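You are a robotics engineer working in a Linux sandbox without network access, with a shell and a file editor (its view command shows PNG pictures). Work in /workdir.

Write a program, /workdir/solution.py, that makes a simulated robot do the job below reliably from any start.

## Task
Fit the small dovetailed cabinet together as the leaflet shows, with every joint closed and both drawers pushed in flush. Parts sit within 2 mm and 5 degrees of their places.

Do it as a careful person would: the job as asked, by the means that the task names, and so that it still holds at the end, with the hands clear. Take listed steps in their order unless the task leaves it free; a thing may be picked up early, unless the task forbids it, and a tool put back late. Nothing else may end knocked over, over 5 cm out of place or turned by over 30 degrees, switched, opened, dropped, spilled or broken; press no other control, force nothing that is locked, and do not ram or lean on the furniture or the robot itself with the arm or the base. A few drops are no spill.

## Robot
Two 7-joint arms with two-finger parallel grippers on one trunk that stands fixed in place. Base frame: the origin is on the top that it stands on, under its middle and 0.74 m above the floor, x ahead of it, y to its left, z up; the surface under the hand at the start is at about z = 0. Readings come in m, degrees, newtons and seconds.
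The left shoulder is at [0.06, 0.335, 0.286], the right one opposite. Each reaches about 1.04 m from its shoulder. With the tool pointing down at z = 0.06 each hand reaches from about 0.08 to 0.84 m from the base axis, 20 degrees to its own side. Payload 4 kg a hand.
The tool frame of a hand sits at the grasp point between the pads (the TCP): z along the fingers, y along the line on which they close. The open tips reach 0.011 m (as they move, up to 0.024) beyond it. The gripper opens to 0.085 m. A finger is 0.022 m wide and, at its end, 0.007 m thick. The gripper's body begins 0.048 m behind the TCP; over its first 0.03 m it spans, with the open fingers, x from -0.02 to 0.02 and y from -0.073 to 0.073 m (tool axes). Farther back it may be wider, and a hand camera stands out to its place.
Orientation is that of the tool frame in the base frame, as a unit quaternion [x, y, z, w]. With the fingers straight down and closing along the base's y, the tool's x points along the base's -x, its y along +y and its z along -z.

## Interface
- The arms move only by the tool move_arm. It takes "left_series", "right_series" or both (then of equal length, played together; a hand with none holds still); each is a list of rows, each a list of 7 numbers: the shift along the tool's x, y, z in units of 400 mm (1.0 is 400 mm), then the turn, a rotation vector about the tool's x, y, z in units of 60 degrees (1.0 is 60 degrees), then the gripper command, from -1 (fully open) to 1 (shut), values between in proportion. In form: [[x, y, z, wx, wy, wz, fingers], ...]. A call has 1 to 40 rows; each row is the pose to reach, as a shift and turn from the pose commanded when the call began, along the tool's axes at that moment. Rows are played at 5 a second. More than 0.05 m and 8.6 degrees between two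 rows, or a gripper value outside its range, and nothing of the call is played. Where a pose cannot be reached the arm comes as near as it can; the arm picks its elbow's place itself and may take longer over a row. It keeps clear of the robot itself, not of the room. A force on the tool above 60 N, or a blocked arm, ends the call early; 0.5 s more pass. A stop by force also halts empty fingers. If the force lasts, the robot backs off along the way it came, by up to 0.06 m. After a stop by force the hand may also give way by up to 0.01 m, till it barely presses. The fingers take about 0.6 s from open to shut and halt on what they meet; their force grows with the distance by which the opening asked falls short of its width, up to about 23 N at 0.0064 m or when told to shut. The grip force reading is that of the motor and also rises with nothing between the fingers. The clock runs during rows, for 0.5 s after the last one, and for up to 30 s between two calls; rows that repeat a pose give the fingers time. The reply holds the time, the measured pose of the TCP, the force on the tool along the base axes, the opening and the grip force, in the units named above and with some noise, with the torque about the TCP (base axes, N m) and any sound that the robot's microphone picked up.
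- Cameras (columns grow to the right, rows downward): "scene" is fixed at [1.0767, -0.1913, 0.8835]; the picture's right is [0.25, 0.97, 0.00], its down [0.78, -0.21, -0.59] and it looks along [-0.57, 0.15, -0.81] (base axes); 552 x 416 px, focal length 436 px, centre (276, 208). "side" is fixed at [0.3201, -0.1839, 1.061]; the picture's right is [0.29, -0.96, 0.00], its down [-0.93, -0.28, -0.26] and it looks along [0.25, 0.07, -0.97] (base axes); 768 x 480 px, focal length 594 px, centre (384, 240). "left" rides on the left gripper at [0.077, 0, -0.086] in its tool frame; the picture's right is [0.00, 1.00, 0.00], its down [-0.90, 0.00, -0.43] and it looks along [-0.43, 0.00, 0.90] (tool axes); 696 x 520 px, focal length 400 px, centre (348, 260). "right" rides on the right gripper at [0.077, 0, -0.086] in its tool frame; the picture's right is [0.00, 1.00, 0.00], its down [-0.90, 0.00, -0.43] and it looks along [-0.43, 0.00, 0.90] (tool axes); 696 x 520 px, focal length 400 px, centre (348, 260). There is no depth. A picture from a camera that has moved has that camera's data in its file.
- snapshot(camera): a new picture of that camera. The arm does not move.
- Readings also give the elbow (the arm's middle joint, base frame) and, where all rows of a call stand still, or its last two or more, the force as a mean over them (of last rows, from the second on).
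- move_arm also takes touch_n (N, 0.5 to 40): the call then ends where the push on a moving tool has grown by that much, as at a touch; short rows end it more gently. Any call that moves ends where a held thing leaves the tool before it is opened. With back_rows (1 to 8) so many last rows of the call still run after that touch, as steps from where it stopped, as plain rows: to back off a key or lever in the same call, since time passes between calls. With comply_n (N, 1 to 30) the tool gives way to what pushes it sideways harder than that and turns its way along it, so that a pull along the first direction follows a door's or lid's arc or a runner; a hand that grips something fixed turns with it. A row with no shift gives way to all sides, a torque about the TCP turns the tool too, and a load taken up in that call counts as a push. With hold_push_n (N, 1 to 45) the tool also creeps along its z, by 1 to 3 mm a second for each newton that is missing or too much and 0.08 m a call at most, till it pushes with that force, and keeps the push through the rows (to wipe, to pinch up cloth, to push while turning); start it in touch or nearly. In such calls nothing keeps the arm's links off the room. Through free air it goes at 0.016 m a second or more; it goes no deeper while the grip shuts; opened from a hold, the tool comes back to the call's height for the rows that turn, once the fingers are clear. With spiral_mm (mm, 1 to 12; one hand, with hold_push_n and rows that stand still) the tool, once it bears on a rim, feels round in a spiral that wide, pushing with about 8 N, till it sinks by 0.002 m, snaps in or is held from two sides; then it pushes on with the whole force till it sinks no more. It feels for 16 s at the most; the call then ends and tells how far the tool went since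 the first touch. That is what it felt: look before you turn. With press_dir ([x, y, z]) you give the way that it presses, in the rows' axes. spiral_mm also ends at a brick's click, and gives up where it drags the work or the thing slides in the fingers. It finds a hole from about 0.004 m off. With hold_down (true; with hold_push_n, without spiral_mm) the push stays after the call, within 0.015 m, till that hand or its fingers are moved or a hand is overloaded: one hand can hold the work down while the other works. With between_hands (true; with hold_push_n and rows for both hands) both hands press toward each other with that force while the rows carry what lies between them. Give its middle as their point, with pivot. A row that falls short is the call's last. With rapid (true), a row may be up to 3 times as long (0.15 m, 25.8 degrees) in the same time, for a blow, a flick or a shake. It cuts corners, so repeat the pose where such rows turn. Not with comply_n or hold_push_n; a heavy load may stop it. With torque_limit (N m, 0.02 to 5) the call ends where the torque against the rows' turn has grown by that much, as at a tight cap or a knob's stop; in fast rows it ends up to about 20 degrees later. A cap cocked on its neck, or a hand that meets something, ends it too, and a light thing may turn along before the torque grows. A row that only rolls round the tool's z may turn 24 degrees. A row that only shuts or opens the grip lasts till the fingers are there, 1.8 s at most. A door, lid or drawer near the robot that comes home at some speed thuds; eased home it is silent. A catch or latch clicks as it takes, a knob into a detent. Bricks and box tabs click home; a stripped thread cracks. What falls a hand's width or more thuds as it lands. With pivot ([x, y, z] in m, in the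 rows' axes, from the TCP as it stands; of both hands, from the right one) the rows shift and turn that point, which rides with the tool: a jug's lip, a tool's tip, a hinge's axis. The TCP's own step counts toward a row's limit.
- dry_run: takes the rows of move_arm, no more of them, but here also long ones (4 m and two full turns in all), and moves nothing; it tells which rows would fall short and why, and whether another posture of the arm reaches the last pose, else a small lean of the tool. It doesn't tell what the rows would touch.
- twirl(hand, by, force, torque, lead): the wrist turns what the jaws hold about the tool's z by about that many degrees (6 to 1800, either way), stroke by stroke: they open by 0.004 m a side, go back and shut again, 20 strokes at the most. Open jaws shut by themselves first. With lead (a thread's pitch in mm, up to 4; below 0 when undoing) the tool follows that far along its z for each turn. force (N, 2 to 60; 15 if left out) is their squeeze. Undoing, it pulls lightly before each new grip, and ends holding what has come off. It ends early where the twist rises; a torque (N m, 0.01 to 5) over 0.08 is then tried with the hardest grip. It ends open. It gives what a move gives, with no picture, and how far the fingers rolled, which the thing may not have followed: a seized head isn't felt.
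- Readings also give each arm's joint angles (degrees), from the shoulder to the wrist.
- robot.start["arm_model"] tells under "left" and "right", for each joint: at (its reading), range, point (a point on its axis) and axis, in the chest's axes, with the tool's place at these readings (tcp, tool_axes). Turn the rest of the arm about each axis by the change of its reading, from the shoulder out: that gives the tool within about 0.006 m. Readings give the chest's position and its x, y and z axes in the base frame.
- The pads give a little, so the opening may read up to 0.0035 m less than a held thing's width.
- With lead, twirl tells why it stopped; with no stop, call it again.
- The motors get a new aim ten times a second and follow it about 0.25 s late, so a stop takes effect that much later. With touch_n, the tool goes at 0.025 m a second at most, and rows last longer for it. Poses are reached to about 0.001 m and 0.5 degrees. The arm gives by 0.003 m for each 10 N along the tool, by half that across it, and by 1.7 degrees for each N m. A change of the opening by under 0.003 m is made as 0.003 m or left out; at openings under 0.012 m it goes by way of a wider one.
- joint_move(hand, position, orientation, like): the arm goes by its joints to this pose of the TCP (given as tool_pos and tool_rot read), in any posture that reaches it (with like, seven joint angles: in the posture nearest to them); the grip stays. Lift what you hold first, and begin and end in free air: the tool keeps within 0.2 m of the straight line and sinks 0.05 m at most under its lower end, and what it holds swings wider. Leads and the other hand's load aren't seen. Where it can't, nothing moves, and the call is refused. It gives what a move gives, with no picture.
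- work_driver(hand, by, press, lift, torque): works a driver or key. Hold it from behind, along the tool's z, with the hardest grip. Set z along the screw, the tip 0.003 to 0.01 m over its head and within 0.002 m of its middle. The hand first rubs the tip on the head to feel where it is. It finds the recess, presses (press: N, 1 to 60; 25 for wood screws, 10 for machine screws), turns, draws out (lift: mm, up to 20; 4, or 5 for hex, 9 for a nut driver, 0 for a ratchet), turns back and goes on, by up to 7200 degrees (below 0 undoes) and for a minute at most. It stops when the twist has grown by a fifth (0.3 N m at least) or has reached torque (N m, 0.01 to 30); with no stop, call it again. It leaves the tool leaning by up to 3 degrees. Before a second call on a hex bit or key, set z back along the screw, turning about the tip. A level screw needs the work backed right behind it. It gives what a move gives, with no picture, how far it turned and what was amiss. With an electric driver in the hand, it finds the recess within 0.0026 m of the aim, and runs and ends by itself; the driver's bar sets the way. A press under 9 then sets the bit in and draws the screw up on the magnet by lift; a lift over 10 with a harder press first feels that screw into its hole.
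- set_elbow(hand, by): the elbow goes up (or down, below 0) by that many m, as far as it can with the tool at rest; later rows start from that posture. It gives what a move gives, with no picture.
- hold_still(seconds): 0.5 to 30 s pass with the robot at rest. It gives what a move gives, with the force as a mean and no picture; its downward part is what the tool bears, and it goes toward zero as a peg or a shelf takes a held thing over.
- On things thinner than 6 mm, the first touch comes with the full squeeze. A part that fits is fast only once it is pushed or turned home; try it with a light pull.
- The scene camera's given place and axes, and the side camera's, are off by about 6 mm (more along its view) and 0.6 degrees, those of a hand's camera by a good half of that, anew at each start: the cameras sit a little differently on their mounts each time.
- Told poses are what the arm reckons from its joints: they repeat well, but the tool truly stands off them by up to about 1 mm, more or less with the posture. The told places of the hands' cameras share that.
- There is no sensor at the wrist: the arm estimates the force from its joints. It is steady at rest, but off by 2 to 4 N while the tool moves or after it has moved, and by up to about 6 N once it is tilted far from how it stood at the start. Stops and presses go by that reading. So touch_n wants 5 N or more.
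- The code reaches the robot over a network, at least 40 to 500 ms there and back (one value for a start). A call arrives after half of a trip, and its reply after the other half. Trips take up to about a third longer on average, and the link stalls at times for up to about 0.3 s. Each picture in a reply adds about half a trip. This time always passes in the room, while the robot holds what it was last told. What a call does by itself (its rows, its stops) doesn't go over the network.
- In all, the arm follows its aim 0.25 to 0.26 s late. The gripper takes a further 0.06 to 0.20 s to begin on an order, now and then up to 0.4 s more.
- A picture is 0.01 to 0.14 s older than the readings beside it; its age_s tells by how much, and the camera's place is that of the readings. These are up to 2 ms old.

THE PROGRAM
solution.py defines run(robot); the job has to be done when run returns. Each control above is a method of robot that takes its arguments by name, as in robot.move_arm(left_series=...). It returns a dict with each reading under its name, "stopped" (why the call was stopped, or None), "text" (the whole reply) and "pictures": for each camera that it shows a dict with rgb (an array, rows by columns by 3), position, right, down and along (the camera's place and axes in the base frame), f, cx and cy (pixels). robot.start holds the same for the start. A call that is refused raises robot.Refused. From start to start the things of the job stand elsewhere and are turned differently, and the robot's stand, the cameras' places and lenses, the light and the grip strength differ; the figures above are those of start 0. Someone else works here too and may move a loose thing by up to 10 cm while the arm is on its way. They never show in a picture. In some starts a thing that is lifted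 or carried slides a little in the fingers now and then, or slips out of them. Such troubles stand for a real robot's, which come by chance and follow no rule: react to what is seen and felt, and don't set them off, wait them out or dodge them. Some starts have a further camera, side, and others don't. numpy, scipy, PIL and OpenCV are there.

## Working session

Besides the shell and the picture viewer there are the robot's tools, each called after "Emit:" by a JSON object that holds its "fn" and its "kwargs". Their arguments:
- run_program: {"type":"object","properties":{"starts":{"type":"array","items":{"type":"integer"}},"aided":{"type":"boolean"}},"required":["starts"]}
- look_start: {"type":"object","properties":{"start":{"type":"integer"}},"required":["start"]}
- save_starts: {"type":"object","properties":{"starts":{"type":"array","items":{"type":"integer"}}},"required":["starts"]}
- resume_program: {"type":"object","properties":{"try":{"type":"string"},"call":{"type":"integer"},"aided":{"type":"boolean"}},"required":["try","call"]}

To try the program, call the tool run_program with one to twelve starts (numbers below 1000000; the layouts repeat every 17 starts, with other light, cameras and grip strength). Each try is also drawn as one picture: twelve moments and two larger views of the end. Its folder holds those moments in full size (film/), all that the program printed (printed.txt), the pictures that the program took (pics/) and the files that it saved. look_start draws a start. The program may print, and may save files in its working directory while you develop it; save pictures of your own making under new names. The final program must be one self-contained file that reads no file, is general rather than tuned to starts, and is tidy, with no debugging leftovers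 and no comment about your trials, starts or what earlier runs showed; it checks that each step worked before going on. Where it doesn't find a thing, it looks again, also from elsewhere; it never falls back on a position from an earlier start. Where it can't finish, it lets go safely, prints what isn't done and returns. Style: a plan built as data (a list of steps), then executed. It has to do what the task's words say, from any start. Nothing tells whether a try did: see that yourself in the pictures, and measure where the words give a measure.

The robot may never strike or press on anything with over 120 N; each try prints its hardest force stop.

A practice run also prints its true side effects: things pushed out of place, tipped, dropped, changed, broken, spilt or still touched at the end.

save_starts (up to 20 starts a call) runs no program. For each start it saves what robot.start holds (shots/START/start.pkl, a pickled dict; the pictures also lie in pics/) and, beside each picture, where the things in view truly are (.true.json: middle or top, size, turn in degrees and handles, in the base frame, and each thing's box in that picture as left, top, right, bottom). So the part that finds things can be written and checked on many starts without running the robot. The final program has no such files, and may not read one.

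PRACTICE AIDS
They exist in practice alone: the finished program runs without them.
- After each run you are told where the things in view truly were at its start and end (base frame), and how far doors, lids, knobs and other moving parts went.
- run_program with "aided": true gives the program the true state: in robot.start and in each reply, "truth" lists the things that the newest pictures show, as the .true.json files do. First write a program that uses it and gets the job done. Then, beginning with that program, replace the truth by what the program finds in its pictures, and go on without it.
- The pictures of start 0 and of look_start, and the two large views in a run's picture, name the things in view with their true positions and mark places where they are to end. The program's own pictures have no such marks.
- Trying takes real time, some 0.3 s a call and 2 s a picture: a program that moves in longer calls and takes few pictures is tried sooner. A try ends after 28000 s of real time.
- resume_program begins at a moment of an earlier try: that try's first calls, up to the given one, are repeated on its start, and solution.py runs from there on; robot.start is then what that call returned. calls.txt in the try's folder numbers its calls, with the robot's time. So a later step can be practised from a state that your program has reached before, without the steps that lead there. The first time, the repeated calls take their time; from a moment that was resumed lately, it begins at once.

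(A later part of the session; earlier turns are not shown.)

```bash
cd /workdir && cat src/c_arms.py src/d_cell.py
```

```text
# ----------------------------------------------------------------------------------- arms

FULL_OPENING = 85.
MARGIN = 18.
HOVER = 65.
SINKS, SLIDES = (np.array([pose(x, 0, z, ry=turn) for x, z, turn in itertools.product(xs, np.arange(-9, 22, 1.5), range(-54, 55, 3))])
                 for xs in ([0], np.arange(-15, 16, 1.5)))
PARKED = np.array([0., -5, 0, 60, 0, 60, 0])
SWIVELS = np.array(list(itertools.product(np.arange(-90, 91, 10), both(1), both(1))), float).T
MAST = np.array([(0, 0, 25, 66), (0, 0, 60, 59), (50, 0, 85, 34), (-50, 0, 85, 39), (-100, 0, 85, 39), (-130, 0, 850, 130)]
                + [(*point, 30) for point in np.linspace((-10, 0, 84), (-155, 0, 690), 20)], float)


def fingertip(width):
    """How far the tips reach beyond the tool point at this opening."""
    return 11 + 57.15 * (np.sqrt(1 - (width / 114.3 - 0.103) ** 2) - 0.767)


def hand_spheres(width):
    """The hand as spheres (x, y, z, radius) in the tool frame."""
    tip, pad = fingertip(width), width / 2
    finger = [(x, pad + 3.3, tip - back, 3.3) for x in (-7.7, -2.6, 2.6, 7.7) for back in (3.3, 9)]
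    finger += [(x, pad + 6.3, tip - back, 6.3) for x in both(4.7) for back in (12, 19, 26, 33)]
    finger += [(x, pad + 24, tip - 47, 10) for x in both(5)]
    finger += [(x, *point, 8) for x in (-11.5, 0, 11.5) for point in np.linspace((pad + 8, tip - 42), (13, -80), 4)]
    finger += [(0, *point, 15) for point in np.linspace((pad + 24, tip - 55), (52 + width / 8, -66 - width / 5), 3)]
    body = [(0, y, -68, 20) for y in (-20, 0, 20)] + [(0, 0, z, 41) for z in (-125, -160, -200, -240)]
    body += [(-42, y, z, 19) for y in both(8) for z in (-95, -112)] + [(83, 0, -100, 24), (55, 0, -117, 14)]
    body += [(62, y, -156, 26) for y in both(22)]
    return np.array(finger + [(x, -y, z, radius) for x, y, z, radius in finger] + body)


def slit(width):
    """A strip beyond the hand that its camera sees between the fingers' links, in the tool frame."""
    return np.array([(-30, -1, 5), (-30, 1, 5), (-90, 1, 5), (-90, -1, 5)]) * (1, width / 2 + 1, 1)


def as_spheres(points):
    return np.insert(points, 3, 0, axis=1)


def placed(motion, spheres):
    centres = carry(motion, spheres[:, :3])
    return np.concatenate([centres, np.broadcast_to(spheres[:, 3:], centres.shape[:-1] + (1,))], axis=-1)


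def clearance(spheres, things, balls=()):
    """For each row of spheres, its least distance from the table, the things and further spheres."""
    centres, radii = spheres[..., :3], spheres[..., 3]
    least = centres[..., 2] - radii
    for thing in things:
        local = carry(inv(thing.pose), centres)
        near = norm(local - local.clip(thing.shape.low, thing.shape.high), axis=-1) - radii < 60
        local, boxes = local[near][:, None], thing.shape.boxes
        beyond = np.maximum(boxes[:, 0] - local, local - boxes[:, 1])
        distance = norm(beyond.clip(0, None), axis=-1) + beyond.max(-1).clip(None, 0)
        least[near] = np.minimum(least[near], distance.min(1, initial=99) - radii[near])
    if len(balls):
        distance, index = cKDTree(balls[:, :3]).query(centres, k=3)
        least = np.minimum(least, (distance - balls[index, 3]).min(-1) - radii)
    return least.min(-1)


class Linkage:
    """Forward and inverse kinematics of an arm whose joints roll and pitch by turns."""

    def __init__(self, model, chest):
        points, axes = 1000 * np.array(model['point'] + [model['tcp']]), unit(np.array(model['axis'] + model['tool_axes']))
        for joint in range(6, -1, -1):
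            back = Rotation.from_rotvec(-model['at'][joint] * axes[joint], degrees=True).as_matrix()
            points[joint + 1:] = (points[joint + 1:] - points[joint]) @ back.T + points[joint]
            axes[joint + 1:] = axes[joint + 1:] @ back.T
        self.points, self.limits = points + 1000 * np.array(chest), np.array(model['range'])
        self.signs, self.tool_axes = np.sign(axes[:7].sum(1)), np.round(axes[7:].T)
        self.shoulder = np.r_[self.points[0, :2], self.points[1, 2]]
        self.lengths = np.diff(self.points[1::2, 2])

    def forward(self, postures):
        """The joints' places and the tool's pose."""
        angles, axes = np.radians(postures) * self.signs, np.eye(3)
        places = [np.broadcast_to(self.points[0], angles.shape[:-1] + (3,))]
        for joint, link in enumerate(np.diff(self.points, axis=0)):
            axes = axes @ spin(2 - joint % 2, angles[..., joint])
            places.append(places[-1] + axes @ link)
        return np.stack(places, axis=-2), frame(places[-1], axes @ self.tool_axes)

    def inverse(self, tool):
        """A posture for each entry of SWIVELS, and how far each stays from its nearest joint limit."""
        swivel, shoulder_flip, wrist_flip = np.radians(SWIVELS[0])[:, None], SWIVELS[1], SWIVELS[2]
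        upper, fore, hand = self.lengths
        aim = np.tile(tool[:3, 3], (len(swivel), 1))
        for _ in range(5):
            reach = aim - hand * tool[:3, 2] - self.shoulder
            span = norm(reach, axis=1, keepdims=True).clip(upper - fore + 10, upper + fore - 0.1)
            ahead = unit(reach)
            aside = unit(np.cross(Z, ahead))
            share = (upper ** 2 + span ** 2 - fore ** 2) / (2 * upper * span)
            up = share * ahead + np.sqrt(1 - share ** 2) * (np.cos(swivel) * np.cross(ahead, aside) + np.sin(swivel) * aside)
            angles = [np.arctan2(shoulder_flip * up[:, 1], shoulder_flip * up[:, 0]), shoulder_flip * np.arccos(up[:, 2])]
            axes = spin(2, angles[0]) @ spin(1, angles[1])
            out = np.einsum('nji,nj->ni', axes, unit(span * ahead - upper * up))
            angles += [np.arctan2(out[:, 1], out[:, 0]), np.arccos(out[:, 2])]
            rest = np.swapaxes(axes @ spin(2, angles[2]) @ spin(1, angles[3]), 1, 2) @ tool[:3, :3] @ self.tool_axes.T
            angles += [np.arctan2(wrist_flip * rest[:, 1, 2], wrist_flip * rest[:, 0, 2]),
                       wrist_flip * np.arccos(rest[:, 2, 2].clip(-1, 1)),
                       np.arctan2(wrist_flip * rest[:, 2, 1], -wrist_flip * rest[:, 2, 0])]
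            postures = np.degrees(np.stack(angles, axis=1)) * self.signs
            miss = tool[:3, 3] - self.forward(postures)[0][:, -1]
            aim += miss
        room = np.minimum(postures - self.limits[:, 0], self.limits[:, 1] - postures) * (1, 2, 1, 2, 1, 2, 1)
        return postures, np.where(norm(miss, axis=1) < 2, room.min(1), -99)

    def spheres(self, postures):
        """The moving links as spheres."""
        places = self.forward(postures)[0]
        shoulder, elbow, wrist = places[..., 1, :], places[..., 3, :], places[..., 5, :]
        centres = np.concatenate([np.linspace(shoulder, elbow, 8, axis=-2)[..., 3:, :],
                                  np.linspace(elbow, wrist, 6, axis=-2)[..., 1:, :]], axis=-2)
        return np.insert(centres, 3, 54, axis=-1)

    @property
    def column(self):
        return np.array([(*self.shoulder[:2], height, 60) for height in range(20, 310, 36)])


class Arm:
    """One arm with its gripper and camera."""

    def __init__(self, cell, name):
        self.cell, self.name, self.lens = cell, name, Lens()
        self.linkage = Linkage(cell.reading['arm_model'][name], cell.reading['chest position'])
        self.lens.learn(self.view(cell.reading))
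        self.aim, self.opening = self.pose, FULL_OPENING
        self.held = self.grip = self.anchor = self.span = None
        self.trail, self.visited, self.dead_ends, self.tried = [], [], [], []

    def read(self, what):
        return np.array(self.cell.reading[f'{self.name}_{what}'], float)

    @property
    def posture(self):
        return self.read('joint angles')

    @property
    def width(self):
        return 1000 * float(self.read('width'))

    @property
    def pose(self):
        return frame(1000 * self.read('tool_pos'), Rotation.from_quat(self.read('tool_rot')).as_matrix())

    @property
    def parked(self):
        return self.pose[2, 3] > 700

    @property
    def other(self):
        return first(arm for arm in self.cell.arms if arm is not self)

    @property
    def edge_on(self):
        """Whether the camera has hardly more than the edge of what the hand holds."""
        return self.span < 15

    @property
    def load(self):
        return self.held and (self.held, self.grip)

    @property
    def spheres(self):
        return np.vstack([self.linkage.spheres(self.posture), placed(self.pose, hand_spheres(self.width))])

    def call(self, control, **arguments):
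        """Use a control of the robot; returns why it stopped early, if it did."""
        try:
            self.cell.reading = getattr(self.cell.robot, control)(**arguments)
        except self.cell.robot.Refused as refusal:
            raise Refusal(f'the {self.name} arm refused {control}: {refusal}') from refusal
        if part := self.held:
            part.pose = self.pose @ self.grip
            if self.width < self.span - 2.5:
                self.held, self.aim, self.trail = None, self.pose, self.trail or [pose(z=HOVER) @ self.pose]
                part.pose = frame((*part.centre[:2], 15), part.pose[:3, :3])
                part.lose()
                self.forget()
                raise Trouble(f'the {part.kind} slipped out of the {self.name} hand')
        return self.cell.reading['stopped']

    def forget(self):
        """Forget the postures and the grips that have not worked."""
        self.dead_ends, self.tried = [], []

    def view(self, reply):
        return View(reply['pictures'][self.name], self.pose[:3, 3], self.lens)

    def look(self):
        view = self.view(self.cell.robot.snapshot(camera=self.name))
        if self.opening == FULL_OPENING:
            self.lens.learn(view)
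        view.mask(self.spheres, carry(view.hand, slit(self.width)), self.cell.rest_of_robot(self))
        if self.held:
            self.held.pose = view.hand @ self.grip
        return view

    def line(self, goal, step=15., **options):
        """Move the tool straight to a pose, by about step in each row; returns why it stopped early, if it did."""
        start, change = self.aim, twist(inv(self.aim) @ goal)
        count = int(np.ceil(max(norm(change[:3]), 3 * norm(change[3:])) / step).clip(1, 39))
        shares = np.minimum(np.arange(1, count + 2) / count, 1)
        rows = np.insert(np.outer(shares, change / np.repeat((400, 60), 3)), 6, 1 - 2 * self.opening / FULL_OPENING, axis=1)
        stop = self.call('move_arm', **{f'{self.name}_series': rows.tolist()}, **options)
        self.aim = goal
        if stop := stop or (gap(goal, self.pose)[0] > 7 and 'it falls short'):
            done = twist(inv(start) @ self.pose) @ change / max(change @ change, 1e-6)
            self.aim = start @ pose(*np.clip(done, 0, 1) * change)
            if gap(self.aim, self.pose)[0] > 5:
                self.aim = self.pose
        return stop

    def fingers(self, opening):
        self.opening = float(np.clip(opening, 0, FULL_OPENING))
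        self.line(self.aim)

    def advance(self, goal, step):
        """Feel straight ahead into a tight place, and remember the way out."""
        self.trail.append(self.aim)
        if stop := self.line(goal, step, touch_n=9):
            raise Trouble(f'the {self.name} hand met something: {stop}')

    def back_out(self, keep=0):
        while len(self.trail) > keep:
            goal = self.trail.pop()
            if gap(self.aim, goal)[0] > 0.5 and (stop := self.line(goal, 8)):
                raise Trouble(f'the {self.name} hand does not come away: {stop}')

    def take(self, part, grip):
        self.held, self.grip, self.anchor, self.span = part, grip, grip, self.width
        part.rest = part.fixture = part.home = None

    def let_go(self):
        self.held, self.trail = None, [self.aim @ pose(z=-HOVER)]
        self.fingers(self.width + 12)
        self.back_out()

    def follow(self, view, *others):
        """Measure how the held part sits in the fingers: as it did, or sunk under its weight, or slid some other way.

        The hand's own picture tells little of a shift along its line of sight, and least for a part that it has edge on.
        Without other views such a shift alone never counts as a slide.
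        """
        def pinch_along(direction):
            return frame(pinch[:3, 3], pinch[:3, :3]) @ pose(ry=heading_of((direction @ pinch[:3, :3])[::-2]))

        part, things, pinch = self.held, self.cell.things, view.hand @ pose(z=fingertip(self.span) - 8)
        part.pose, plumb, views = view.hand @ self.anchor, pinch_along(-Z), [view, *others]
        start, line_of_sight = inv(plumb) @ part.pose, pinch_along(part.centre - view.pose[:3, 3])
        spread = (1.5, .3, 1.5, .3, 2, .3) if others else (.5, .3, .1, .3, .5, .3)
        fit(views, [Group([part], line_of_sight, spread)], things, (4, 3, 2, 2))
        grade, gain = edge_grade(views, [part], things), 0.25 if self.edge_on and not others else 0.1
        for slides, aside in ((SINKS, 0.3), (SLIDES, 2)):
            if grade < 0.8:
                before, index = part.pose, view.edges_in_sight(part, things)
                _, pixels, normals, weights = view.outline(part, index)
                slid = hunt(views, part, plumb @ slides @ start, (max(aside, spread[0]), .3, 2, .3, 3, .3), things, pivot=plumb)
                moved = abs(((view.outline(part, index)[1] - pixels) * normals).sum(1)) > 4
                if slid > grade + gain and (others or weights @ moved > 0.7 or grade < 0.38):
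                    grade, self.anchor = slid, inv(view.hand) @ part.pose
                else:
                    part.pose = before
        self.grip = inv(view.hand) @ part.pose
        if grade < 0.38:
            raise Trouble(f'the {part.kind} is not to be made out in the hand')

    def body(self, width, load=None):
        """The hand and what it holds, given as (thing, grip), as spheres in the tool frame."""
        spheres = hand_spheres(width)
        if load:
            points = carry(load[1], np.vstack([load[0].shape.edge[::4], load[0].shape.face[::6]]))
            spheres = np.vstack([spheres, as_spheres(points)])
        return spheres

    def room(self, postures, body):
        """For each posture the whole arm's clearance from known things, and its height over the unknown ones."""
        spheres = np.concatenate([self.linkage.spheres(postures), placed(self.linkage.forward(postures)[1], body)], axis=-2)
        return np.c_[clearance(spheres, self.cell.obstacles(self.held), self.cell.rest_of_robot(self)),
                     (spheres[..., 2] - spheres[..., 3]).min(-1) - self.cell.floor]

    def stance(self, poses, start=None, reserved=None):
        """The easiest posture at the first pose from which the arm can go straight through the others, and its cost."""
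        postures, room = (np.array(values) for values in zip(*map(self.linkage.inverse, poses)))
        room, jump = room.min(0), abs(np.diff(postures, axis=0)).max((0, 2), initial=0)
< truncated lines 292-388 >
... = frame(target) @ pose(rz=heading) @ pose(ry=90 + elevation) @ pose(z=-distance, rz=90) @ inv(CAMERA)
            spheres = placed(tool, body)
            if (clearance(spheres, things, reserved) > MARGIN and (spheres[:, 2] - spheres[:, 3]).min() > self.cell.floor + 10
                    and self.cell.in_sight(target, tool)):
                posture, cost = self.stance([tool], reserved=reserved)
                best = min(best, (posture, cost + 12 * (far + low)), key=lambda choice: choice[1])
        return best

    def look_at(self, *choices):
        self.travel(lambda: self.viewpoint(*choices)[0])
        self.line(self.aim)
        return self.look()

# ------------------------------------------------------------------------------ the table

FIXTURES = {
    'jig': Pattern(Thing('jig', pose()), Thing('bottom', pose(z=14))),
    'wide rack': Pattern(Thing('wide rack', pose()), Thing('side', pose(55, 0, 35.8)),
                         Thing('side', pose(-55, 0, 35.8, ry=180)), Thing('divider', pose(z=28.7))),
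    'long rack': Pattern(Thing('long rack', pose()), Thing('back panel', pose(z=27.7))),
}
LEAFLET = Pattern(Thing('leaflet', pose()))
WANTED = ['wide rack', 'long rack', 'top', 'drawer', 'drawer', 'handle']
ON_EACH_FACE = [pose(), pose(rx=90), pose(rx=-90), pose(ry=90), pose(ry=-90), pose(ry=180)]
RESTS = {
    'side': ON_EACH_FACE,
    'back panel': ON_EACH_FACE[:2],
    'divider': [pose(), pose(rx=90), pose(ry=90)],
    'top': ON_EACH_FACE,
    'drawer': [pose(), *ON_EACH_FACE[2:]],
    'handle': [pose(), pose(rx=90)],
}
BACK_STOP = np.array([(x, 38, 15) for x in range(-36, 37, 4)])
CLOSE, STEEP = (240, 300, 380), (68, 56, 78, 44)
LOOKOUTS = [np.array((x, y, 0.)) for x in (280, 560, 60, 820) for y in (0, -280, 280)]


def resting(kind):
    """The poses in which a part can rest on the table, one for each way up."""
    return [pose(z=-carry(rest, SHAPES[kind].corners)[:, 2].min()) @ rest for rest in RESTS[kind]]


@functools.cache
def lying(kind):
    return [Pattern(Thing(kind, rest)) for rest in resting(kind)]


class Cell:
    """The robot and what it knows of the table."""

    def __init__(self, robot):
        self.robot, self.reading = robot, robot.start
        self.arms = [Arm(self, 'right'), Arm(self, 'left')]
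        self.stand = np.vstack([MAST] + [arm.linkage.column for arm in self.arms])
        self.things, self.jig, self.bottom, self.overviews = [], None, None, []
        self.walls = [Thing('wall', pose(y=420)), Thing('wall', pose(y=-420, rz=180)), Thing('wall', pose(x=620, rz=-90))]
        self.floor = 280.

    @property
    def creep(self):
        """How far the worse end of the bottom has moved to the front or the back of the jig."""
        return abs(carry(inv(self.jig.pose) @ self.bottom.pose, np.outer(both(70), X))[:, 1]).max()

    def obstacles(self, without=None):
        return [thing for thing in self.things + self.walls if thing is not without]

    def rest_of_robot(self, arm):
        return np.vstack([self.stand, arm.other.spheres])

    def of_kind(self, *kinds):
        return [thing for thing in self.things if thing.kind in kinds]

    def cluster(self, thing):
        """The thing's fixture with all that stands in it, or a loose thing alone."""
        root = thing.fixture or thing
        return [root] + [other for other in self.things if other.fixture is root]

    def in_sight(self, target, tool):
        """Whether the camera of a hand at this pose sees a point past other things and the robot's stand."""
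        eye = (tool @ CAMERA)[:3, 3]
        return (clearance(as_spheres(np.linspace(target, eye, 20)[1:]), [], self.stand) > 8
                and not any(thing.hides(target[None], eye)[0] for thing in self.things if not thing.surrounds(target)))

    def groups(self, thing, play=0.5):
        """Level a thing's cluster. Returns its freedom as a whole and that of all its parts together, then that of each part."""
        root, *parts = members = self.cluster(thing)
        motion = root.levelled() @ inv(root.pose)
        for member in members:
            member.pose = motion @ member.pose
        spread = (2, 2, 2, 2, 2, 2) if root.rest is None else (4, 4, .5, .12, .12, 1.5 if parts else 5)
        wholes = [Group(members, frame(root.centre), spread)]
        if root is self.jig:
            wholes.append(Group(parts, self.bottom.pose, (0.5, 1, .01, .01, .01, 0.5)))
            parts = parts[1:]
            for part in parts:
                home, limits = self.bottom.pose @ part.home, np.array([1, 40 if part.kind == 'drawer' else 1.5, .3, .3, .3, 1.5])
                part.pose = home @ pose(*twist(inv(home) @ part.pose).clip(-limits, limits))
        return wholes, [Group([part], frame(part.centre), (play, play, .01, .01, .01, play)) for part in parts]

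    def adjust(self, views, thing, play=0.5):
        """Fit a thing's cluster to the views, first roughly as a whole."""
        wholes, parts = self.groups(thing, play)
        fit(views, wholes, self.things, (9, 6, 4))
        fit(views, wholes + parts, self.things, (3, 2, 2, 2))

    def align(self, view):
        """Correct the place of a view so that it has the cabinet where another camera has just seen it."""
        members = self.cluster(self.jig)
        seen, others = [copy.copy(thing) for thing in members], [thing for thing in self.things if thing not in members]
        fit([view], [Group(seen, self.bottom.pose, (2, 2, 2, .2, .2, .3))], others, (7, 5, 3, 2, 2))
        view.told = self.jig.pose @ inv(seen[0].pose) @ view.told
        return view

    def measure(self, views, thing, least=0.5):
        """Fit a thing's cluster to the views if they confirm the thing; returns whether they do."""
        before = {member: member.pose for member in self.cluster(thing)}
        self.adjust(views, thing)
        grade = edge_grade(views, [thing], self.things)
        if grade < 0.75 and not thing.fixture:
            grade = tilt_to_fit(views, thing, grade, self.things)
        print('     measure', thing.kind, twist(thing.pose), 'grade %.2f' % grade)
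        if grade < least:
            for member in before:
                member.pose = before[member]
        thing.doubtful = grade < least
        return not thing.doubtful

    def engage(self, arm):
        """Make this the working arm: the other one is parked."""
        if not arm.other.held:
            arm.other.park()

    def glance(self, *choices):
        """A picture of a point by the empty hand that can best take it, or None."""
        costs = {arm: arm.viewpoint(*choices)[1] + 50 * arm.parked for arm in self.arms if not arm.held}
        for arm in sorted((arm for arm in costs if costs[arm] < np.inf), key=costs.get):
            with contextlib.suppress(Trouble):
                self.engage(arm)
                arm.fingers(FULL_OPENING)
                return arm.look_at(*choices)

    def close_looks(self, target):
        """Up to two close pictures of a point, from sides as far apart as can be managed."""
        if view := self.glance(target, CLOSE, STEEP):
            yield view
            if view := first(self.glance(target, CLOSE, STEEP, heading_of(view.pose[:3, 2]) + np.arange(apart, 361 - apart, 15))
                             for apart in (100, 70, 40)):
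                yield view

    def lookouts(self, near=None):
        """Pictures from high up of one place after the other, each by an arm that can get there."""
        for target in LOOKOUTS if near is None else [near, *sorted(LOOKOUTS, key=lambda place: norm(place - near))]:
            if clearance(as_spheres([target + 100 * Z]), self.walls) > 0:
                for arm in sorted(self.arms, key=lambda arm: arm.parked):
                    with contextlib.suppress(Trouble):
                        self.engage(arm)
                        yield arm.look_at(target, (560, 660, 460), (78, 62, 46))
                        break

    def add(self, things):
        for part in things[1:]:
            part.fixture = things[0]
        self.things += things

    def find_jig(self):
        """Find the jig, and tell its back from its front by the pale stop there."""
        for view in self.lookouts():
            self.overviews.append(view)
            if found := best_of(finds([FIXTURES['jig']], [view], [])):
                paleness = [view.share_of(MAPLE, carry(found[0].pose @ turn, BACK_STOP), found[1:]) for turn in HALF_TURNS[:2]]
                if 0 < 1.25 * min(paleness) < max(paleness):
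                    for thing in found:
                        thing.pose = thing.pose @ HALF_TURNS[np.argmax(paleness)]
                    self.add(found)
                    self.jig, self.bottom = found
                    self.bottom.home, self.walls = pose(), [Thing('wall', self.jig.pose @ pose(y=420))]
                    return
        raise Trouble('the jig with the bottom is not to be seen')

    def find_leaflet(self):
        """Find the leaflet behind the jig; it stands against whatever ends the table there."""
        views, found = self.overviews, None
        for view in self.lookouts((self.jig.pose @ pose(0, 290, 130))[:3, 3]):
            views.append(view)
            if found := best_of(finds([LEAFLET], views[-4:], [], spread=(20, 20, 4, .5, .5, 8)), least=0.35) or found:
                edge = found[0].shape.edge
                if all(sum(view.sees(carry(found[0].pose, edge[end * edge[:, 0] > 209]), []).sum() for view in views) > 5
                       for end in both(1)):
                    break
        if not found:
            raise Trouble('the leaflet is not to be seen')
        self.add(found)
        rear = carry(inv(self.jig.pose) @ found[0].pose, found[0].shape.corners)[:, 1].max()
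        self.walls, self.floor = [Thing('wall', self.jig.pose @ pose(y=max(rear + 40, 420)))], 35.

    def find_parts(self):
        """Find the racks and the loose parts. Once several pictures have failed, try other ways up and follow faint leads."""
        for count, view in enumerate(itertools.chain(self.overviews, self.lookouts())):
            for kind in (Counter(WANTED) - Counter(thing.kind for thing in self.things)).elements():
                patterns = [FIXTURES[kind]] if kind in FIXTURES else lying(kind)[:None if count > 4 or kind == 'handle' else 1]
                candidates = list(finds(patterns, [view], self.things))
                if count > 4 and not best_of(candidates) and (lead := best_of(candidates, least=0.35)):
                    views = list(self.close_looks(lead[0].centre))
                    candidates = views and finds(patterns, views, self.things)
                if found := best_of(candidates):
                    self.add(found)
            if not (missing := Counter(WANTED) - Counter(thing.kind for thing in self.things)):
                return
        raise Trouble(f'not to be seen: {", ".join(missing)}')

    def locate(self, part):
        """Make sure where a part is: where it was last seen, near there, or anywhere on the table."""
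        def leads():
            yield part.centre
            for view in self.lookouts(part.centre * (1, 1, 0)):
                if found := best_of(finds(lying(part.kind), [view], self.obstacles(part)), least=0.4):
                    yield found[0].centre

        for lead in leads():
            views = []
            for view in self.close_looks(lead):
                views.append(view)
                if not part.lost and self.measure(views, part, least=0.6):
                    return
            if views and self.retrieve(part, views):
                return
        raise Trouble(f'the {part.kind} is not to be seen')

    def retrieve(self, part, views):
        """Look for a lost part where it was taken from, flat on the table and askew; returns whether it is in the views."""
        guess, others, patterns = part.pose, self.obstacles(part), lying(part.kind)
        if part.lost and part.origin:
            part.pose, part.rest, part.fixture = part.origin
            part.oriented = self.measure(views, part, least=0.72)
        if part.doubtful:
            part.lose()
            part.pose = guess
            candidates = list(finds(patterns, views, others))
            if not best_of(candidates, least=0.8):
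                candidates += [find._replace(support=0.9 * find.support) for find in finds(patterns, views, others, askew=True)]
            if not (found := best_of(candidates, least=0.5)):
                return False
            part.pose, part.rest = found[0].pose, found[0].rest
            print('REFOUND', part.kind, twist(part.pose), part.rest is None)
        part.doubtful = part.lost = False
        self.check_neighbours(views)
        return True

    def check_neighbours(self, views):
        """Give up the places of the loose parts that should show in the views and do not."""
        for part in self.of_kind(*RESTS):
            confirmed, shown = edge_evidence(views, [part], self.things)
            if part.home is None and shown > 8 and confirmed < 0.4 * shown and not self.measure(views, part, least=0.4):
                part.lose()
                part.origin = None

    def orient(self, part):
        """Of the half turns in which a grooved part looks alike, take the one whose groove comes out where it should."""
        contrasts, mouths = {}, list(itertools.product(enumerate(HALF_TURNS), MOUTHS[part.kind]))
        for (index, turn), mouth in mouths:
            at = part.pose @ turn @ mouth.frame
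            if index in contrasts or at[2, 2] < -0.35 or max(contrasts.values(), default=0) > 1:
                continue
            rise = np.degrees(np.arcsin(at[2, 2].clip(-1, 1)))
            headings = range(0, 360, 30) if rise > 70 else heading_of(-at[:3, 2]) + np.array([0, 20, -20])
            if view := self.glance(at[:3, 3], (190, 240, 300), np.minimum(rise + np.array([38, 48, 28]), (80, 70, 60)), headings):
                if not self.measure([view], part):
                    raise Trouble(f'the {part.kind} is not where it was seen')
                for (other, turn), mouth in mouths:
                    if (contrast := mouth_contrast(view, part.pose @ turn @ mouth.frame, mouth, self.things)) is not None:
                        contrasts[other] = contrast
        print('ORIENT', part.kind, contrasts)
        if contrasts:
            turn = HALF_TURNS[max(range(len(HALF_TURNS)), key=lambda index: contrasts.get(index, 0.5))]
            part.pose, part.rest, part.oriented = part.pose @ turn, None if part.rest is None else part.rest @ turn, True

    def take_stock(self, *kinds):
        """Settle all doubts about where parts are, and about the way round of the loose ones of these kinds."""
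        while part := first(part for part in sorted(self.of_kind(*RESTS), key=lambda part: not part.lost) if part.doubtful):
            self.locate(part)
        for part in self.of_kind(*kinds):
            if not part.oriented:
                self.orient(part)
```

```bash
cd /workdir && sed -n 340,361p src/a_shapes.py; sed -n 1,180p src/b_vision.py
```

```text
    def hides(self, points, eye):
        local = carry(inv(self.pose), np.vstack([points, eye]))
        return self.shape.hides(local[:-1], local[-1])

    def overlap(self, others):
        """The share of its surface that would lie inside other things or under the table."""
        points = carry(self.levelled(), self.shape.face - 1.5 * self.shape.facing)[::3]
        inside = points[:, 2] < -1
        for other in others:
            inside |= other.shape.material_at(carry(inv(other.pose), points)) >= 0
        return inside.mean()

    def levelled(self):
        """Its pose without any error in height and tilt."""
        if self.rest is None:
            return self.pose
        axes = (self.pose @ inv(self.rest))[:3, :3]
        heading = np.degrees(np.arctan2(axes[1, 0] - axes[0, 1], axes[0, 0] + axes[1, 1]))
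        return frame((*self.centre[:2], self.rest[2, 3]), (pose(rz=heading) @ self.rest)[:3, :3])


# --------------------------------------------------------------------------------- vision

CAMERA = pose(76.9, 0, -86.3, ry=-25.5) @ pose(rz=90)

# Upward faces against the table: mean and spread of log(red / green), log(blue / green) and log(green).
COLOURS = {
    TABLE: ((0, 0, 0), (.03, .04, .25)),
    WALNUT: ((.115, .095, -.42), (.04, .05, .18)),
    MAPLE: ((-.10, .08, .38), (.04, .04, .14)),
    CHERRY: ((.18, .02, -.17), (.045, .05, .16)),
    BLACK: ((-.08, .19, -.77), (.06, .08, .28)),
    OAK: ((-.04, .05, -.13), (.025, .03, .22)),
    PAPER: ((-.18, .24, .40), (.04, .04, .18)),
}
# How far those of a pale face may be off where it is too bright for the camera's red.
GLARE = np.array([-.14, .06, .1])

Group = namedtuple('Group', 'things frame spread')
Group.__doc__ = """Things that may be off together, and by how much along and about the axes of a frame."""


class Lens:
    """What a hand camera's told data leave out: how it sits on its mount, and the colour that it gives the table."""

    def __init__(self):
        self.mount, self.sightings, self.table_colour = np.eye(4), [], None

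    def learn(self, view):
        """Tell the mount from where a picture has the fully open fingers, till a few pictures have told it."""
        seen, shifts = Thing('fingers', view.hand), frame(np.mgrid[-16:17, -14:15, -16:17].reshape(3, -1).T[::2])
        if len(self.sightings) < 5 and hunt([view], seen, view.hand @ shifts, (5, 5, 5, 3, 3, 3), [], count=3) > 0.7:
            self.sightings.append(twist(inv(CAMERA) @ inv(seen.pose) @ view.pose))
            self.mount = pose(*np.median(self.sightings, axis=0))


class View:
    """A picture from a hand camera, and for each pixel the range up to which the robot is not in the way."""

    def __init__(self, picture, tool_point, lens):
        axes = rigid(np.array([picture[name] for name in ('right', 'down', 'along')]).T)
        self.hand = frame(tool_point, axes @ CAMERA[:3, :3].T)
        self.told, self.lens = self.hand @ CAMERA, lens
        self.focal, self.middle = picture['f'], np.array([picture['cx'], picture['cy']]) - 0.5
        self.rgb = np.asarray(picture['rgb'], np.float32) / 255
        self.light = cv2.GaussianBlur(self.rgb ** 2.2, (0, 0), 0.6)
        self.range = np.zeros(self.rgb.shape[:2], np.float32)
        self.range[5:-5, 5:-5] = np.inf

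    @property
    def pose(self):
        return self.told @ self.lens.mount

    def free(self):
        return self.range == np.inf

    def likeness(self):
        """For each material a picture of how well each pixel has its colour, from 0 to 1."""
        red, green, blue = np.log(cv2.GaussianBlur(self.rgb, (0, 0), 0.7) + 0.015).transpose(2, 0, 1)
        colour = np.dstack([red - green, blue - green, green])
        if self.lens.table_colour is None:
            shown, table = colour[self.free][::7], np.array([0.25, -0.32, -0.72])
            for width in (2, 2, 1.5, 1, 1):
                weights = np.exp(-np.square((shown - table) / (width * np.array([.06, .06, .5]))).sum(1))
                table = np.average(shown, axis=0, weights=weights + 1e-12)
            self.lens.table_colour = table
        glare, alike = ((self.rgb[..., :1] - 0.8) / 0.15).clip(0, 1) * GLARE, []
        for mean, spread in COLOURS.values():
            off = colour - self.lens.table_colour - mean
            off -= off.clip(glare.clip(None, 0), glare.clip(0, None)) * (mean[2] > 0)
            alike.append(np.exp(-np.square(off / spread).sum(2) / 8))
        alike = np.float32(alike)
        alike[PAPER] = cv2.morphologyEx(alike[PAPER], cv2.MORPH_CLOSE, np.ones((41, 41), np.uint8))
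        return alike

    def project(self, points):
        local = (points - self.pose[:3, 3]) @ self.pose[:3, :3]
        return local[..., :2] / np.maximum(local[..., 2:], 1) * self.focal + self.middle, local

    def rays(self, columns, rows):
        return unit(np.c_[(np.c_[columns, rows] - self.middle) / self.focal, np.ones(len(rows))]) @ self.pose[:3, :3].T

    def ranges(self, spheres):
        """For each pixel about how far away it meets one of the spheres."""
        centres, radii = spheres[:, :3] - self.pose[:3, 3], spheres[:, 3] * 1.1 + 1.5
        centres, radii = centres[outside := norm(centres, axis=1) > radii], radii[outside]
        height, width = self.range.shape
        rows, columns = np.mgrid[1:height + 1:3, 1:width + 1:3]
        along = self.rays(columns.ravel(), rows.ravel()) @ centres.T
        ranges = np.where(along > np.sqrt(np.square(centres).sum(1) - radii ** 2), along - radii, np.inf).min(1)
        return ranges.reshape(rows.shape).repeat(3, 0).repeat(3, 1)[:height, :width]

    def mask(self, own, window, others):
        """Mask out the camera's own arm but for a window in it, and what lies behind the rest of the robot."""
        covered = np.uint8(self.ranges(own) < np.inf)
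        cv2.fillConvexPoly(covered, self.project(window)[0].round().astype(np.int32), 0)
        self.range = np.where(covered, 0, np.minimum(self.range, self.ranges(others)))

    @staticmethod
    def pick(image, pixels):
        columns, rows = np.moveaxis((pixels + 0.5).astype(int), -1, 0)
        return image[rows.clip(0, image.shape[0] - 1), columns.clip(0, image.shape[1] - 1)]

    def sees(self, points, things):
        pixels, local = self.project(points)
        seen = (self.pick(self.range, pixels) > norm(local, axis=1)) & (points[:, 2] > -3)
        for thing in things:
            seen[seen] = ~thing.hides(points[seen], self.pose[:3, 3])
        return seen

    def share_of(self, material, points, things):
        """How well the points have a material's colour, or 0 if hardly any of them show."""
        seen = self.sees(points, things)
        return self.pick(self.likeness[material], self.project(points[seen])[0]).mean() if seen.mean() > 0.4 else 0

    def edges_in_sight(self, thing, things):
        """Indices of the thing's edge samples that show; of round parts only the outline does."""
        shape = thing.shape
        rays = unit((inv(thing.pose) @ self.pose)[:3, 3] - shape.edge)
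        facing = np.einsum('nfi,ni->nf', shape.flanks, rays)
        index = np.flatnonzero((~shape.rounded | (facing.prod(1) < 0)) & (abs((rays * unit(shape.stretch)).sum(1)) < 0.97))
        return index[self.sees(carry(thing.pose, shape.edge[index]), things)]

    def outline(self, thing, index):
        """Edge samples in the base frame and in the picture, their normals there, and their weights.

        A long edge counts for no more than a short one, since it is off as a whole if it is off at all.
        """
        points, line = carry(thing.pose, thing.shape.edge[index]), thing.shape.line[index]
        pixels = self.project(points)[0]
        stretch = self.project(points + thing.shape.stretch[index] @ thing.pose[:3, :3].T)[0] - pixels
        lengths = norm(stretch, axis=1)
        return points, pixels, unit(stretch)[:, ::-1] * (1, -1), lengths / np.bincount(line, lengths)[line].clip(20, None)

    def ridges(self):
        """For eight directions a picture of how near each pixel is to a clear edge with that normal, from 0 to 1."""
        shade = cv2.GaussianBlur(255 * self.rgb, (0, 0), 1)
        across, down, result = cv2.Sobel(shade, -1, 1, 0) / 8, cv2.Sobel(shade, -1, 0, 1) / 8, []
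        for angle in np.arange(8) * np.pi / 8:
            normal, along = (norm(across * np.cos(a) + down * np.sin(a), axis=2) for a in (angle, angle + np.pi / 2))
            clear = ((normal - 1.5 * along - 2) / 5).clip(0, 1).astype(np.float32)
            result.append(cv2.GaussianBlur(cv2.dilate(clear, np.ones((5, 5))), (0, 0), 2.5))
        return np.array(result)

    def rough_match(self, shape, poses):
        """For many poses of a shape at once, roughly what share of its edges the picture has."""
        index = np.random.default_rng(0).permutation(len(shape.edge))
        index = index[np.bincount(shape.line)[shape.line[index]] * np.linspace(0, 1, len(index)) < 3]
        edge, stretch, flanks = shape.edge[index], shape.stretch[index], shape.flanks[index]
        eyes = (inv(poses) @ self.pose)[:, :3, 3]
        facing = np.einsum('nfi,pi->pnf', flanks, eyes) > (flanks * edge[:, None]).sum(2)
        (pixels, local), (ends, _) = (self.project(carry(poses, points)) for points in (edge, edge + stretch))
        seen = np.where(shape.rounded[index], facing.sum(2) == 1, facing.any(2)) & (self.pick(self.range, pixels) > abs(local[..., 2]))
        turn = np.round(np.arctan2(*np.moveaxis((ends - pixels) * (-1, 1), -1, 0)) * 8 / np.pi).astype(int) % 8
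        columns, rows = np.moveaxis((pixels + 0.5).astype(int).clip(0, np.array(self.range.shape[::-1]) - 1), -1, 0)
        return (seen * self.ridges[turn, rows, columns]).sum(1) / (seen.sum(1) + 0.05 * len(index))

    def nearest_edges(self, pixels, normals, reach):
        """For each sample: how far along its normal the likeliest edge lies, and its strength."""
        steps = np.arange(-reach - 1, reach + 1.01, 0.5)
        profile = 0
        for aside in range(-2, 3):
            spots = (pixels + aside * normals[:, ::-1] * (1, -1))[:, None] + steps[:, None] * normals[:, None]
            profile = profile + cv2.remap(self.light, spots.astype(np.float32), None, cv2.INTER_CUBIC) / 5
        shade = 255 * profile.clip(0, None) ** (1 / 2.2)
        slope, strength = (norm(values[:, 2:] - values[:, :-2], axis=2) for values in (profile, shade))
        steps, rows = steps[1:-1], np.arange(len(pixels))
        peak = np.pad((slope[:, 1:-1] >= slope[:, :-2]) & (slope[:, 1:-1] > slope[:, 2:]), ((0, 0), (1, 1)))
        merit = peak * np.sqrt(strength) * np.exp(-(steps / reach) ** 2)
        best = merit.argmax(1).clip(1, len(steps) - 2)
        before, at, after = (slope[rows, best + k] for k in (-1, 0, 1))
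        offset = steps[best] + 0.25 * (before - after) / np.minimum(before - 2 * at + after, -1e-9)
        found = merit.max(1) > 0
        return offset * found, strength[rows, best] * found


def crowded(pixels, normals):
    """Which samples have a different edge so close beside them that the two blur together."""
```

```bash
cd /workdir && sed -n 286,400p src/c_arms.py; cat src/e_grasps.py
```

```text
                     (spheres[..., 2] - spheres[..., 3]).min(-1) - self.cell.floor]

    def stance(self, poses, start=None, reserved=None):
        """The easiest posture at the first pose from which the arm can go straight through the others, and its cost."""
        postures, room = (np.array(values) for values in zip(*map(self.linkage.inverse, poses)))
        room, jump = room.min(0), abs(np.diff(postures, axis=0)).max((0, 2), initial=0)
        way = abs(postures[0] - (self.posture if start is None else start))
        bend = abs(postures[..., [3, 5]]).min((0, 2))
        costs = (0.25 * abs(SWIVELS[0]) + 0.06 * way.max(1) + 0.02 * way.sum(1) + 0.1 * jump
                 + (25 - room).clip(0, None) + (30 - bend).clip(0, None) + (abs(postures[0, :, 0]) - 90).clip(0, None))
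        tried = abs(postures[0] - np.reshape(self.dead_ends, (-1, 1, 7)))[..., :4].max(2).min(0, initial=99) < 15
        usable = np.flatnonzero((room > 7) & (jump < 50) & (bend > 12) & ~tried)
        for index in usable[costs[usable].argsort()]:
            links = self.linkage.spheres(postures[:, index])
            if clearance(links, self.cell.obstacles(self.held), self.cell.stand if reserved is None else reserved).min() > 20:
                return postures[0, index], costs[index]
        return None, np.inf

    def route(self, goal):
        """Postures that lead to the goal with nothing in the way, by way of recent ones and ones higher up; or None."""
        body, random = self.body(max(self.width, self.opening), self.load), np.random.default_rng(len(self.dead_ends))
        ends = np.array([self.posture, goal])
        wanted, places = self.room(ends, body) - 2, self.linkage.forward(ends)[1][:, :3, 3]
        nodes = [*ends, *self.visited[-8:]]
        for scatter, share, lift in itertools.product((0, 6, 12, 20, 30), (0, 0.5, 1), (0.04, 0.1, 0.18, 0.3, 0.6, 1)):
            node = ends[0] + share * (ends[1] - ends[0]) + random.normal(0, scatter, 7)
            node[1::2] += lift * (PARKED - node)[1::2]
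            nodes.append(node.clip(*(self.linkage.limits - both(5)).T))
        nodes = np.array(nodes)

        def free(postures):
            away = norm(self.linkage.forward(postures)[1][:, None, :3, 3] - places, axis=2)
            return (self.room(postures, body) > (wanted + 0.2 * away[..., None]).min(1).clip(None, MARGIN)).all(1)

        @functools.cache
        def passable(a, b):
            postures = np.linspace(nodes[a], nodes[b], int(abs(nodes[b] - nodes[a]).max() / 1.5) + 3)
            tools = self.linkage.forward(postures)[1][:, :3, 3]
            return (norm(tools - np.linspace(tools[0], tools[-1], len(tools)), axis=1).max() < 180
                    and tools[:, 2].min() > tools[[0, -1], 2].min() - 40 and free(postures[::5]).all() and free(postures).all())

        nodes = np.vstack([ends, nodes[2:][free(nodes[2:])]])
        heights = self.linkage.forward(nodes)[1][:, 2, 3] * bool(self.held)
        costs = 25 + norm(nodes[:, None] - nodes, axis=2) + 0.5 * (heights - 150).clip(0, None)
        while (previous := dijkstra(costs, indices=1, return_predecessors=True)[1])[0] >= 0:
            path = [0]
            while path[-1] != 1:
                path.append(previous[path[-1]])
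            if not (blocked := first(edge for edge in zip(path, path[1:]) if not passable(*sorted(edge)))):
                return list(nodes[path[1:]])
            costs[blocked] = costs[blocked[::-1]] = np.inf

    def travel(self, choose):
        """Go to the posture that choose() gives, asking again while it proves to be a dead end."""
        self.back_out()
        for _ in range(5):
            if (goal := choose()) is None:
                raise Trouble(f'the {self.name} arm does not reach')
            self.dead_ends.append(goal)
            if route := self.route(goal):
                break
        else:
            raise Trouble(f'the {self.name} arm has no free way')
        for start, end in zip([self.posture] + route, route):
            if abs(end - start).max() > 0.5:
                self.visited.append(start)
                self.swing(start, end)
        del self.dead_ends[-1:]

    def swing(self, start, end):
        """Move by the joints; a way that is long, or that the arm will not go at once, is gone in two halves."""
        way, tool = abs(end - start).max(), self.linkage.forward(end)[1]
        if way < 100:
            with contextlib.suppress(Refusal):
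                stop = self.call('joint_move', hand=self.name, position=(tool[:3, 3] / 1000).tolist(), like=end.tolist(),
                                 orientation=Rotation.from_matrix(tool[:3, :3]).as_quat().tolist())
                self.aim = self.pose if stop else tool
                if stop:
                    raise Trouble(f'the {self.name} arm was stopped on its way: {stop}')
                return
        if way < 6:
            raise Trouble(f'the {self.name} arm will not go on')
        self.swing(start, (start + end) / 2)
        self.swing((start + end) / 2, end)

    def go(self, poses):
        """Go to the first pose, in a posture from which the arm can go straight through the others."""
        self.travel(lambda: self.stance(poses)[0])

    def park(self):
        """Raise the arm out of the other one's way, turned aside as far as a wall demands."""
        if not self.parked:
            postures = np.array([(swing, *PARKED[1:6], self.posture[6].clip(-160, 160)) for swing in (0, 12, -12, 25, -25)])
            self.travel(lambda: postures[self.room(postures, self.body(self.opening, self.load))[:, 0].clip(None, 12).argmax()])

    def viewpoint(self, target, distances, elevations, headings=range(0, 360, 30)):
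        """The easiest posture that aims the camera at the target, and its cost; earlier choices are preferred."""
        body, things, best = self.body(FULL_OPENING), self.cell.obstacles(self.held), (None, np.inf)
        reserved = np.vstack([self.cell.stand] + [self.other.spheres + (0, 0, sink, 35) for sink in (10, -50) if self.other.held])
        for (far, distance), (low, elevation), heading in itertools.product(enumerate(distances), enumerate(elevations), headings):
            if 12 * (far + low) > best[1]:
                continue
            tool = frame(target) @ pose(rz=heading) @ pose(ry=90 + elevation) @ pose(z=-distance, rz=90) @ inv(CAMERA)
            spheres = placed(tool, body)
            if (clearance(spheres, things, reserved) > MARGIN and (spheres[:, 2] - spheres[:, 3]).min() > self.cell.floor + 10
                    and self.cell.in_sight(target, tool)):
                posture, cost = self.stance([tool], reserved=reserved)
                best = min(best, (posture, cost + 12 * (far + low)), key=lambda choice: choice[1])
        return best

    def look_at(self, *choices):
        self.travel(lambda: self.viewpoint(*choices)[0])
        self.line(self.aim)
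        return self.look()

# --------------------------------------------------------------------------------- grasps

Pinch = namedtuple('Pinch', 'axis box cost')
Pinch.__doc__ = """Two opposite faces of a box in a part, along one of the part's axes, that the pads can close on."""

Grasp = namedtuple('Grasp', 'cost grip width')
Grasp.__doc__ = """A hold on a part; the grip is the part's pose in the tool frame."""

Pickup = namedtuple('Pickup', 'cost arm part grasp opening posture')
Stroke = namedtuple('Stroke', 'cost arm part way')

PINCHES = {
    'side': [Pinch(1, (both(5), both(30), both(29.65)), 0), Pinch(0, (both(5), (-30, 19.45), both(19.9)), 35),
             Pinch(2, (both(5), both(4), both(29.65)), 20)],
    'back panel': [Pinch(axis, (both(63.5), both(1.9), both(19.85)), 0) for axis in (1, 2)],
    'divider': [Pinch(axis, (both(3.85), both(24.3), both(22.8)), 0) for axis in (0, 1, 2)],
    'top': [Pinch(axis, (both(59.6), both(30), both(5)), 0) for axis in (1, 2)],
    'handle': [Pinch(0, (both(36), both(6), (4.5, 14.5)), 0), Pinch(1, (both(36), both(6), (4.5, 14.5)), 45),
               Pinch(2, (both(14), both(6), (4.5, 14.5)), 20)],
    'drawer': [Pinch(0, (both(27.5), (-18, 29), both(19.5)), 0), Pinch(2, (both(27.2), (-18, 29), both(19.5)), 20),
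               Pinch(1, (both(27), (-18, -12.15), both(19.5)), 30), Pinch(1, (both(23), (26.3, 30), both(19.5)), 30),
               Pinch(1, (both(27), (-18, 30), both(19.5)), 20)],
}
PAD = np.array([(x, 0, -back) for x in np.arange(-10.5, 11) for back in np.arange(0.5, 30)])
RAKE_OPENING = 25.


def grasps(part):
    """The ways to take a part from above as it lies, the best first."""
    result = []
    for pinch in PINCHES[part.kind]:
        axis, box = part.pose[:3, pinch.axis], np.array(list(itertools.product(*pinch.box)))
        if abs(axis[2]) > 0.35:
            continue
        along = unit(np.cross(axis, Z))
        local = inv(frame(carry(part.pose, box).mean(0), np.array([along, axis, np.cross(along, axis)]).T)) @ part.pose
        length, width, height = np.ptp(carry(local, box), axis=0)
        for lean, turn, depth in itertools.product(range(-60, 61, 10), (0, 180), (22, 14, 8, 5, 2.6)):
            tip = pose(ry=lean) @ pose(rx=180) @ pose(rz=turn)
            tip[2, 3] = height / 2 - depth - carry(tip, PAD)[:, 2].min()
            pad = carry(tip, PAD)
            pad = pad[abs(pad[:, 2]) < height / 2, 0]
            for shift in (0, 7, -7, 14, -14, 22, -22, 34, -34, 48, -48):
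                if abs(shift) < length / 2 and (area := (abs(pad - pad.mean() + shift) < length / 2).sum()) > 12:
                    tool = frame((shift - pad.mean(), 0, 0)) @ tip @ frame(-fingertip(width) * Z)
                    cost = pinch.cost + 300 / np.sqrt(area) + 0.4 * abs(shift) + 0.15 * abs(lean)
                    result.append(Grasp(cost, inv(tool) @ local, width))
    return sorted(result, key=lambda grasp: grasp.cost)


def ends_of_reach(tool):
    """The tool's poses on its way to a grasp from behind, and away from it upward."""
    return [tool @ pose(z=-HOVER), tool, pose(z=HOVER) @ tool]


def opening_for(cell, part, grasp):
    """The widest useful opening with which a hand gets to a grasp, or None."""
    tool = part.pose @ inv(grasp.grip)
    if clearance(placed(tool, hand_spheres(grasp.width)), cell.obstacles(part), cell.stand) > 0.8:
        way = np.array([tool @ frame(-back * Z) for back in (0, 6, 15, 30, HOVER)])
        for opening in np.minimum(grasp.width + np.array([20, 12, 7]), FULL_OPENING):
            if clearance(placed(way, hand_spheres(opening)), cell.obstacles(), cell.stand).min() > 1:
                return opening


def pickups(cell, part, grasp):
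    """The arms that can take the part by this grasp, and how."""
    way = ends_of_reach(part.pose @ inv(grasp.grip))
    if (opening := opening_for(cell, part, grasp)) and all(cell.in_sight(part.centre, tool) for tool in way[:2]):
        for arm in cell.arms:
            posture, cost = arm.stance(way)
            if posture is not None:
                cost += grasp.cost + (grasp.width + 20 - opening) / 2 + 25 * arm.parked
                cost += 40 * sum(np.less(gap(grasp.grip, grip), (20, 25)).all() for grip in arm.tried)
                yield Pickup(cost, arm, part, grasp, opening, posture)


def room_to_let_go(cell, part, tool, width, margin=0.5):
    way = np.array([tool @ frame(-back * Z) for back in (0, 10, 25, HOVER)])
    return all(clearance(placed(way, hand_spheres(opening)), cell.obstacles(part), cell.stand).min() > margin
               for opening in (width, min(width + 12, FULL_OPENING)))


def free_spots(cell, part):
    """Places on the table with room for the part and a hand, those in the middle first."""
    spots = np.array([(x, y, 0.) for x in range(180, 750, 60) for y in range(-360, 361, 60)])
    radius = norm(part.shape.high) + 45
    for thing in cell.obstacles(part):
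        local = carry(inv(thing.pose), spots + thing.centre * Z)
        spots = spots[norm(local - local.clip(thing.shape.low, thing.shape.high), axis=1) > radius]
    ahead = carry(inv(cell.jig.pose), spots)
    in_the_way = (abs(ahead[:, 0]) < 160) & (ahead[:, 1] < 0) & (ahead[:, 1] > -260)
    return spots[(norm(spots - (420, 0, 0), axis=1) + 150 * in_the_way).argsort()]


def landings(cell, arm, part, grasp, start, rests):
    """Some poses on the table in which an arm can put down what it holds by this grasp, each after its cost, best first."""
    result = []
    for rest, spot, heading in itertools.product(rests, free_spots(cell, part)[:16:2], range(0, 360, 30)):
        place = pose(*spot, rz=heading) @ rest
        tool = place @ inv(grasp.grip)
        if len(result) < 36 and abs(tool[2, 1]) < 0.3 and tool[2, 2] < -0.45 and room_to_let_go(cell, part, tool, grasp.width):
            if (cost := arm.stance(ends_of_reach(tool)[::-1], start)[1]) < np.inf:
                result.append((cost, place))
    return sorted(result, key=lambda landing: landing[0])


def sweep(grasp, backs):
    """Where a hand's spheres come in the part's frame while it opens and goes back from a grasp, high over the table."""
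    tools = pose(z=999) @ inv(grasp.grip) @ frame(np.outer(backs, -Z))
    return np.vstack([placed(tools[0], hand_spheres(grasp.width)), *placed(tools, hand_spheres(min(grasp.width + 14, FULL_OPENING)))])


def meeting(cell, giver, part, grasp, hold):
    """The best pose in the air at which one arm offers a part by a grasp, and how the other takes it by a hold; or None."""
    taker, best, least = giver.other, None, np.inf
    across = unit(grasp.grip[2, :3] - hold.grip[2, :3]) * -np.sign(giver.linkage.shoulder[1])
    aside = unit(np.cross(across, np.eye(3)[abs(across).argmin()]))
    level = frame((0, 0, 0), np.array([aside, across, np.cross(aside, across)]))
    for spot, heading, roll in itertools.product(free_spots(cell, part)[:9:3], (0, 25, -25), range(0, 360, 30)):
        at = pose(*spot[:2], 190, rz=heading) @ pose(ry=roll) @ level
        ways = [ends_of_reach(at @ inv(each.grip)) for each in (grasp, hold)]
        hands = np.vstack([placed(tool, hand_spheres(FULL_OPENING)) for way in ways for tool in way])
        if max(way[1][2, 2] for way in ways) < 0.2 and clearance(hands, cell.obstacles(part), cell.stand) > 1.5 * MARGIN:
            (offer, cost), (posture, more) = giver.stance(ways[0][1::-1]), taker.stance(ways[1])
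            if cost + more < least and clearance(giver.linkage.spheres(offer), [], taker.linkage.spheres(posture)) > 30:
                best, least = (at, Pickup(cost + more, taker, part, hold, min(hold.width + 14, FULL_OPENING), posture)), cost + more
    return best


def strokes(cell, part, shift):
    """The ways to draw a part over the table by a shift, with the fingertips behind it."""
    corners, others, hand = carry(part.pose, part.shape.corners), cell.obstacles(part), hand_spheres(RAKE_OPENING)
    slides = frame(np.linspace(0 * shift, shift, 12))
    if clearance(placed(slides[3:], as_spheres(corners + 5 * Z)), others).min() < 2:
        return
    away = frame(part.centre * (1, 1, 0)) @ pose(rz=heading_of(-shift))
    for lean, turn in itertools.product(range(0, 61, 10), (0, 180)):
        tool = pose(ry=-lean) @ pose(rx=180) @ pose(rz=turn)
        tool[2, 3] = max(2.5, corners[:, 2].max() - 12) - carry(tool, PAD + fingertip(RAKE_OPENING) * Z)[:, 2].min()
        starts = away @ frame(np.outer(range(150, -30, -3), X)) @ tool
        start = starts[max(0, (clearance(placed(starts, hand), [part]) > 2).argmin() - 3)]
        way = np.vstack([[pose(z=HOVER) @ start], slides @ start])
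        if clearance(placed(way, hand), others, cell.stand).min() > 2:
            way = way[[0, 1, 6, -1]]
            yield from (Stroke(arm.stance(way)[1] + 0.3 * lean + 25 * arm.parked, arm, part, way) for arm in cell.arms)


def rake(cell, part):
    """The best stroke that draws a part to where a hand can take it, or None."""
    best, least = None, np.inf
    for length, heading in itertools.product((60, 120, 180, 210, 250, 320), range(0, 360, 15)):
        shift = length * pose(rz=heading)[:3, 0]
        if 0.2 * length + 60 < least and 200 < norm(part.centre + shift) < 800:
            stroke = min(strokes(cell, part, shift), key=lambda stroke: stroke.cost, default=None)
            if stroke and stroke.cost < least:
                with part.moved_to(frame(shift) @ part.pose):
                    onward = first(pickup for grasp in grasps(part)[:40] for pickup in pickups(cell, part, grasp))
                if onward and (cost := 0.2 * length + stroke.cost + onward.cost) < least:
                    best, least = stroke, cost
    return best
```

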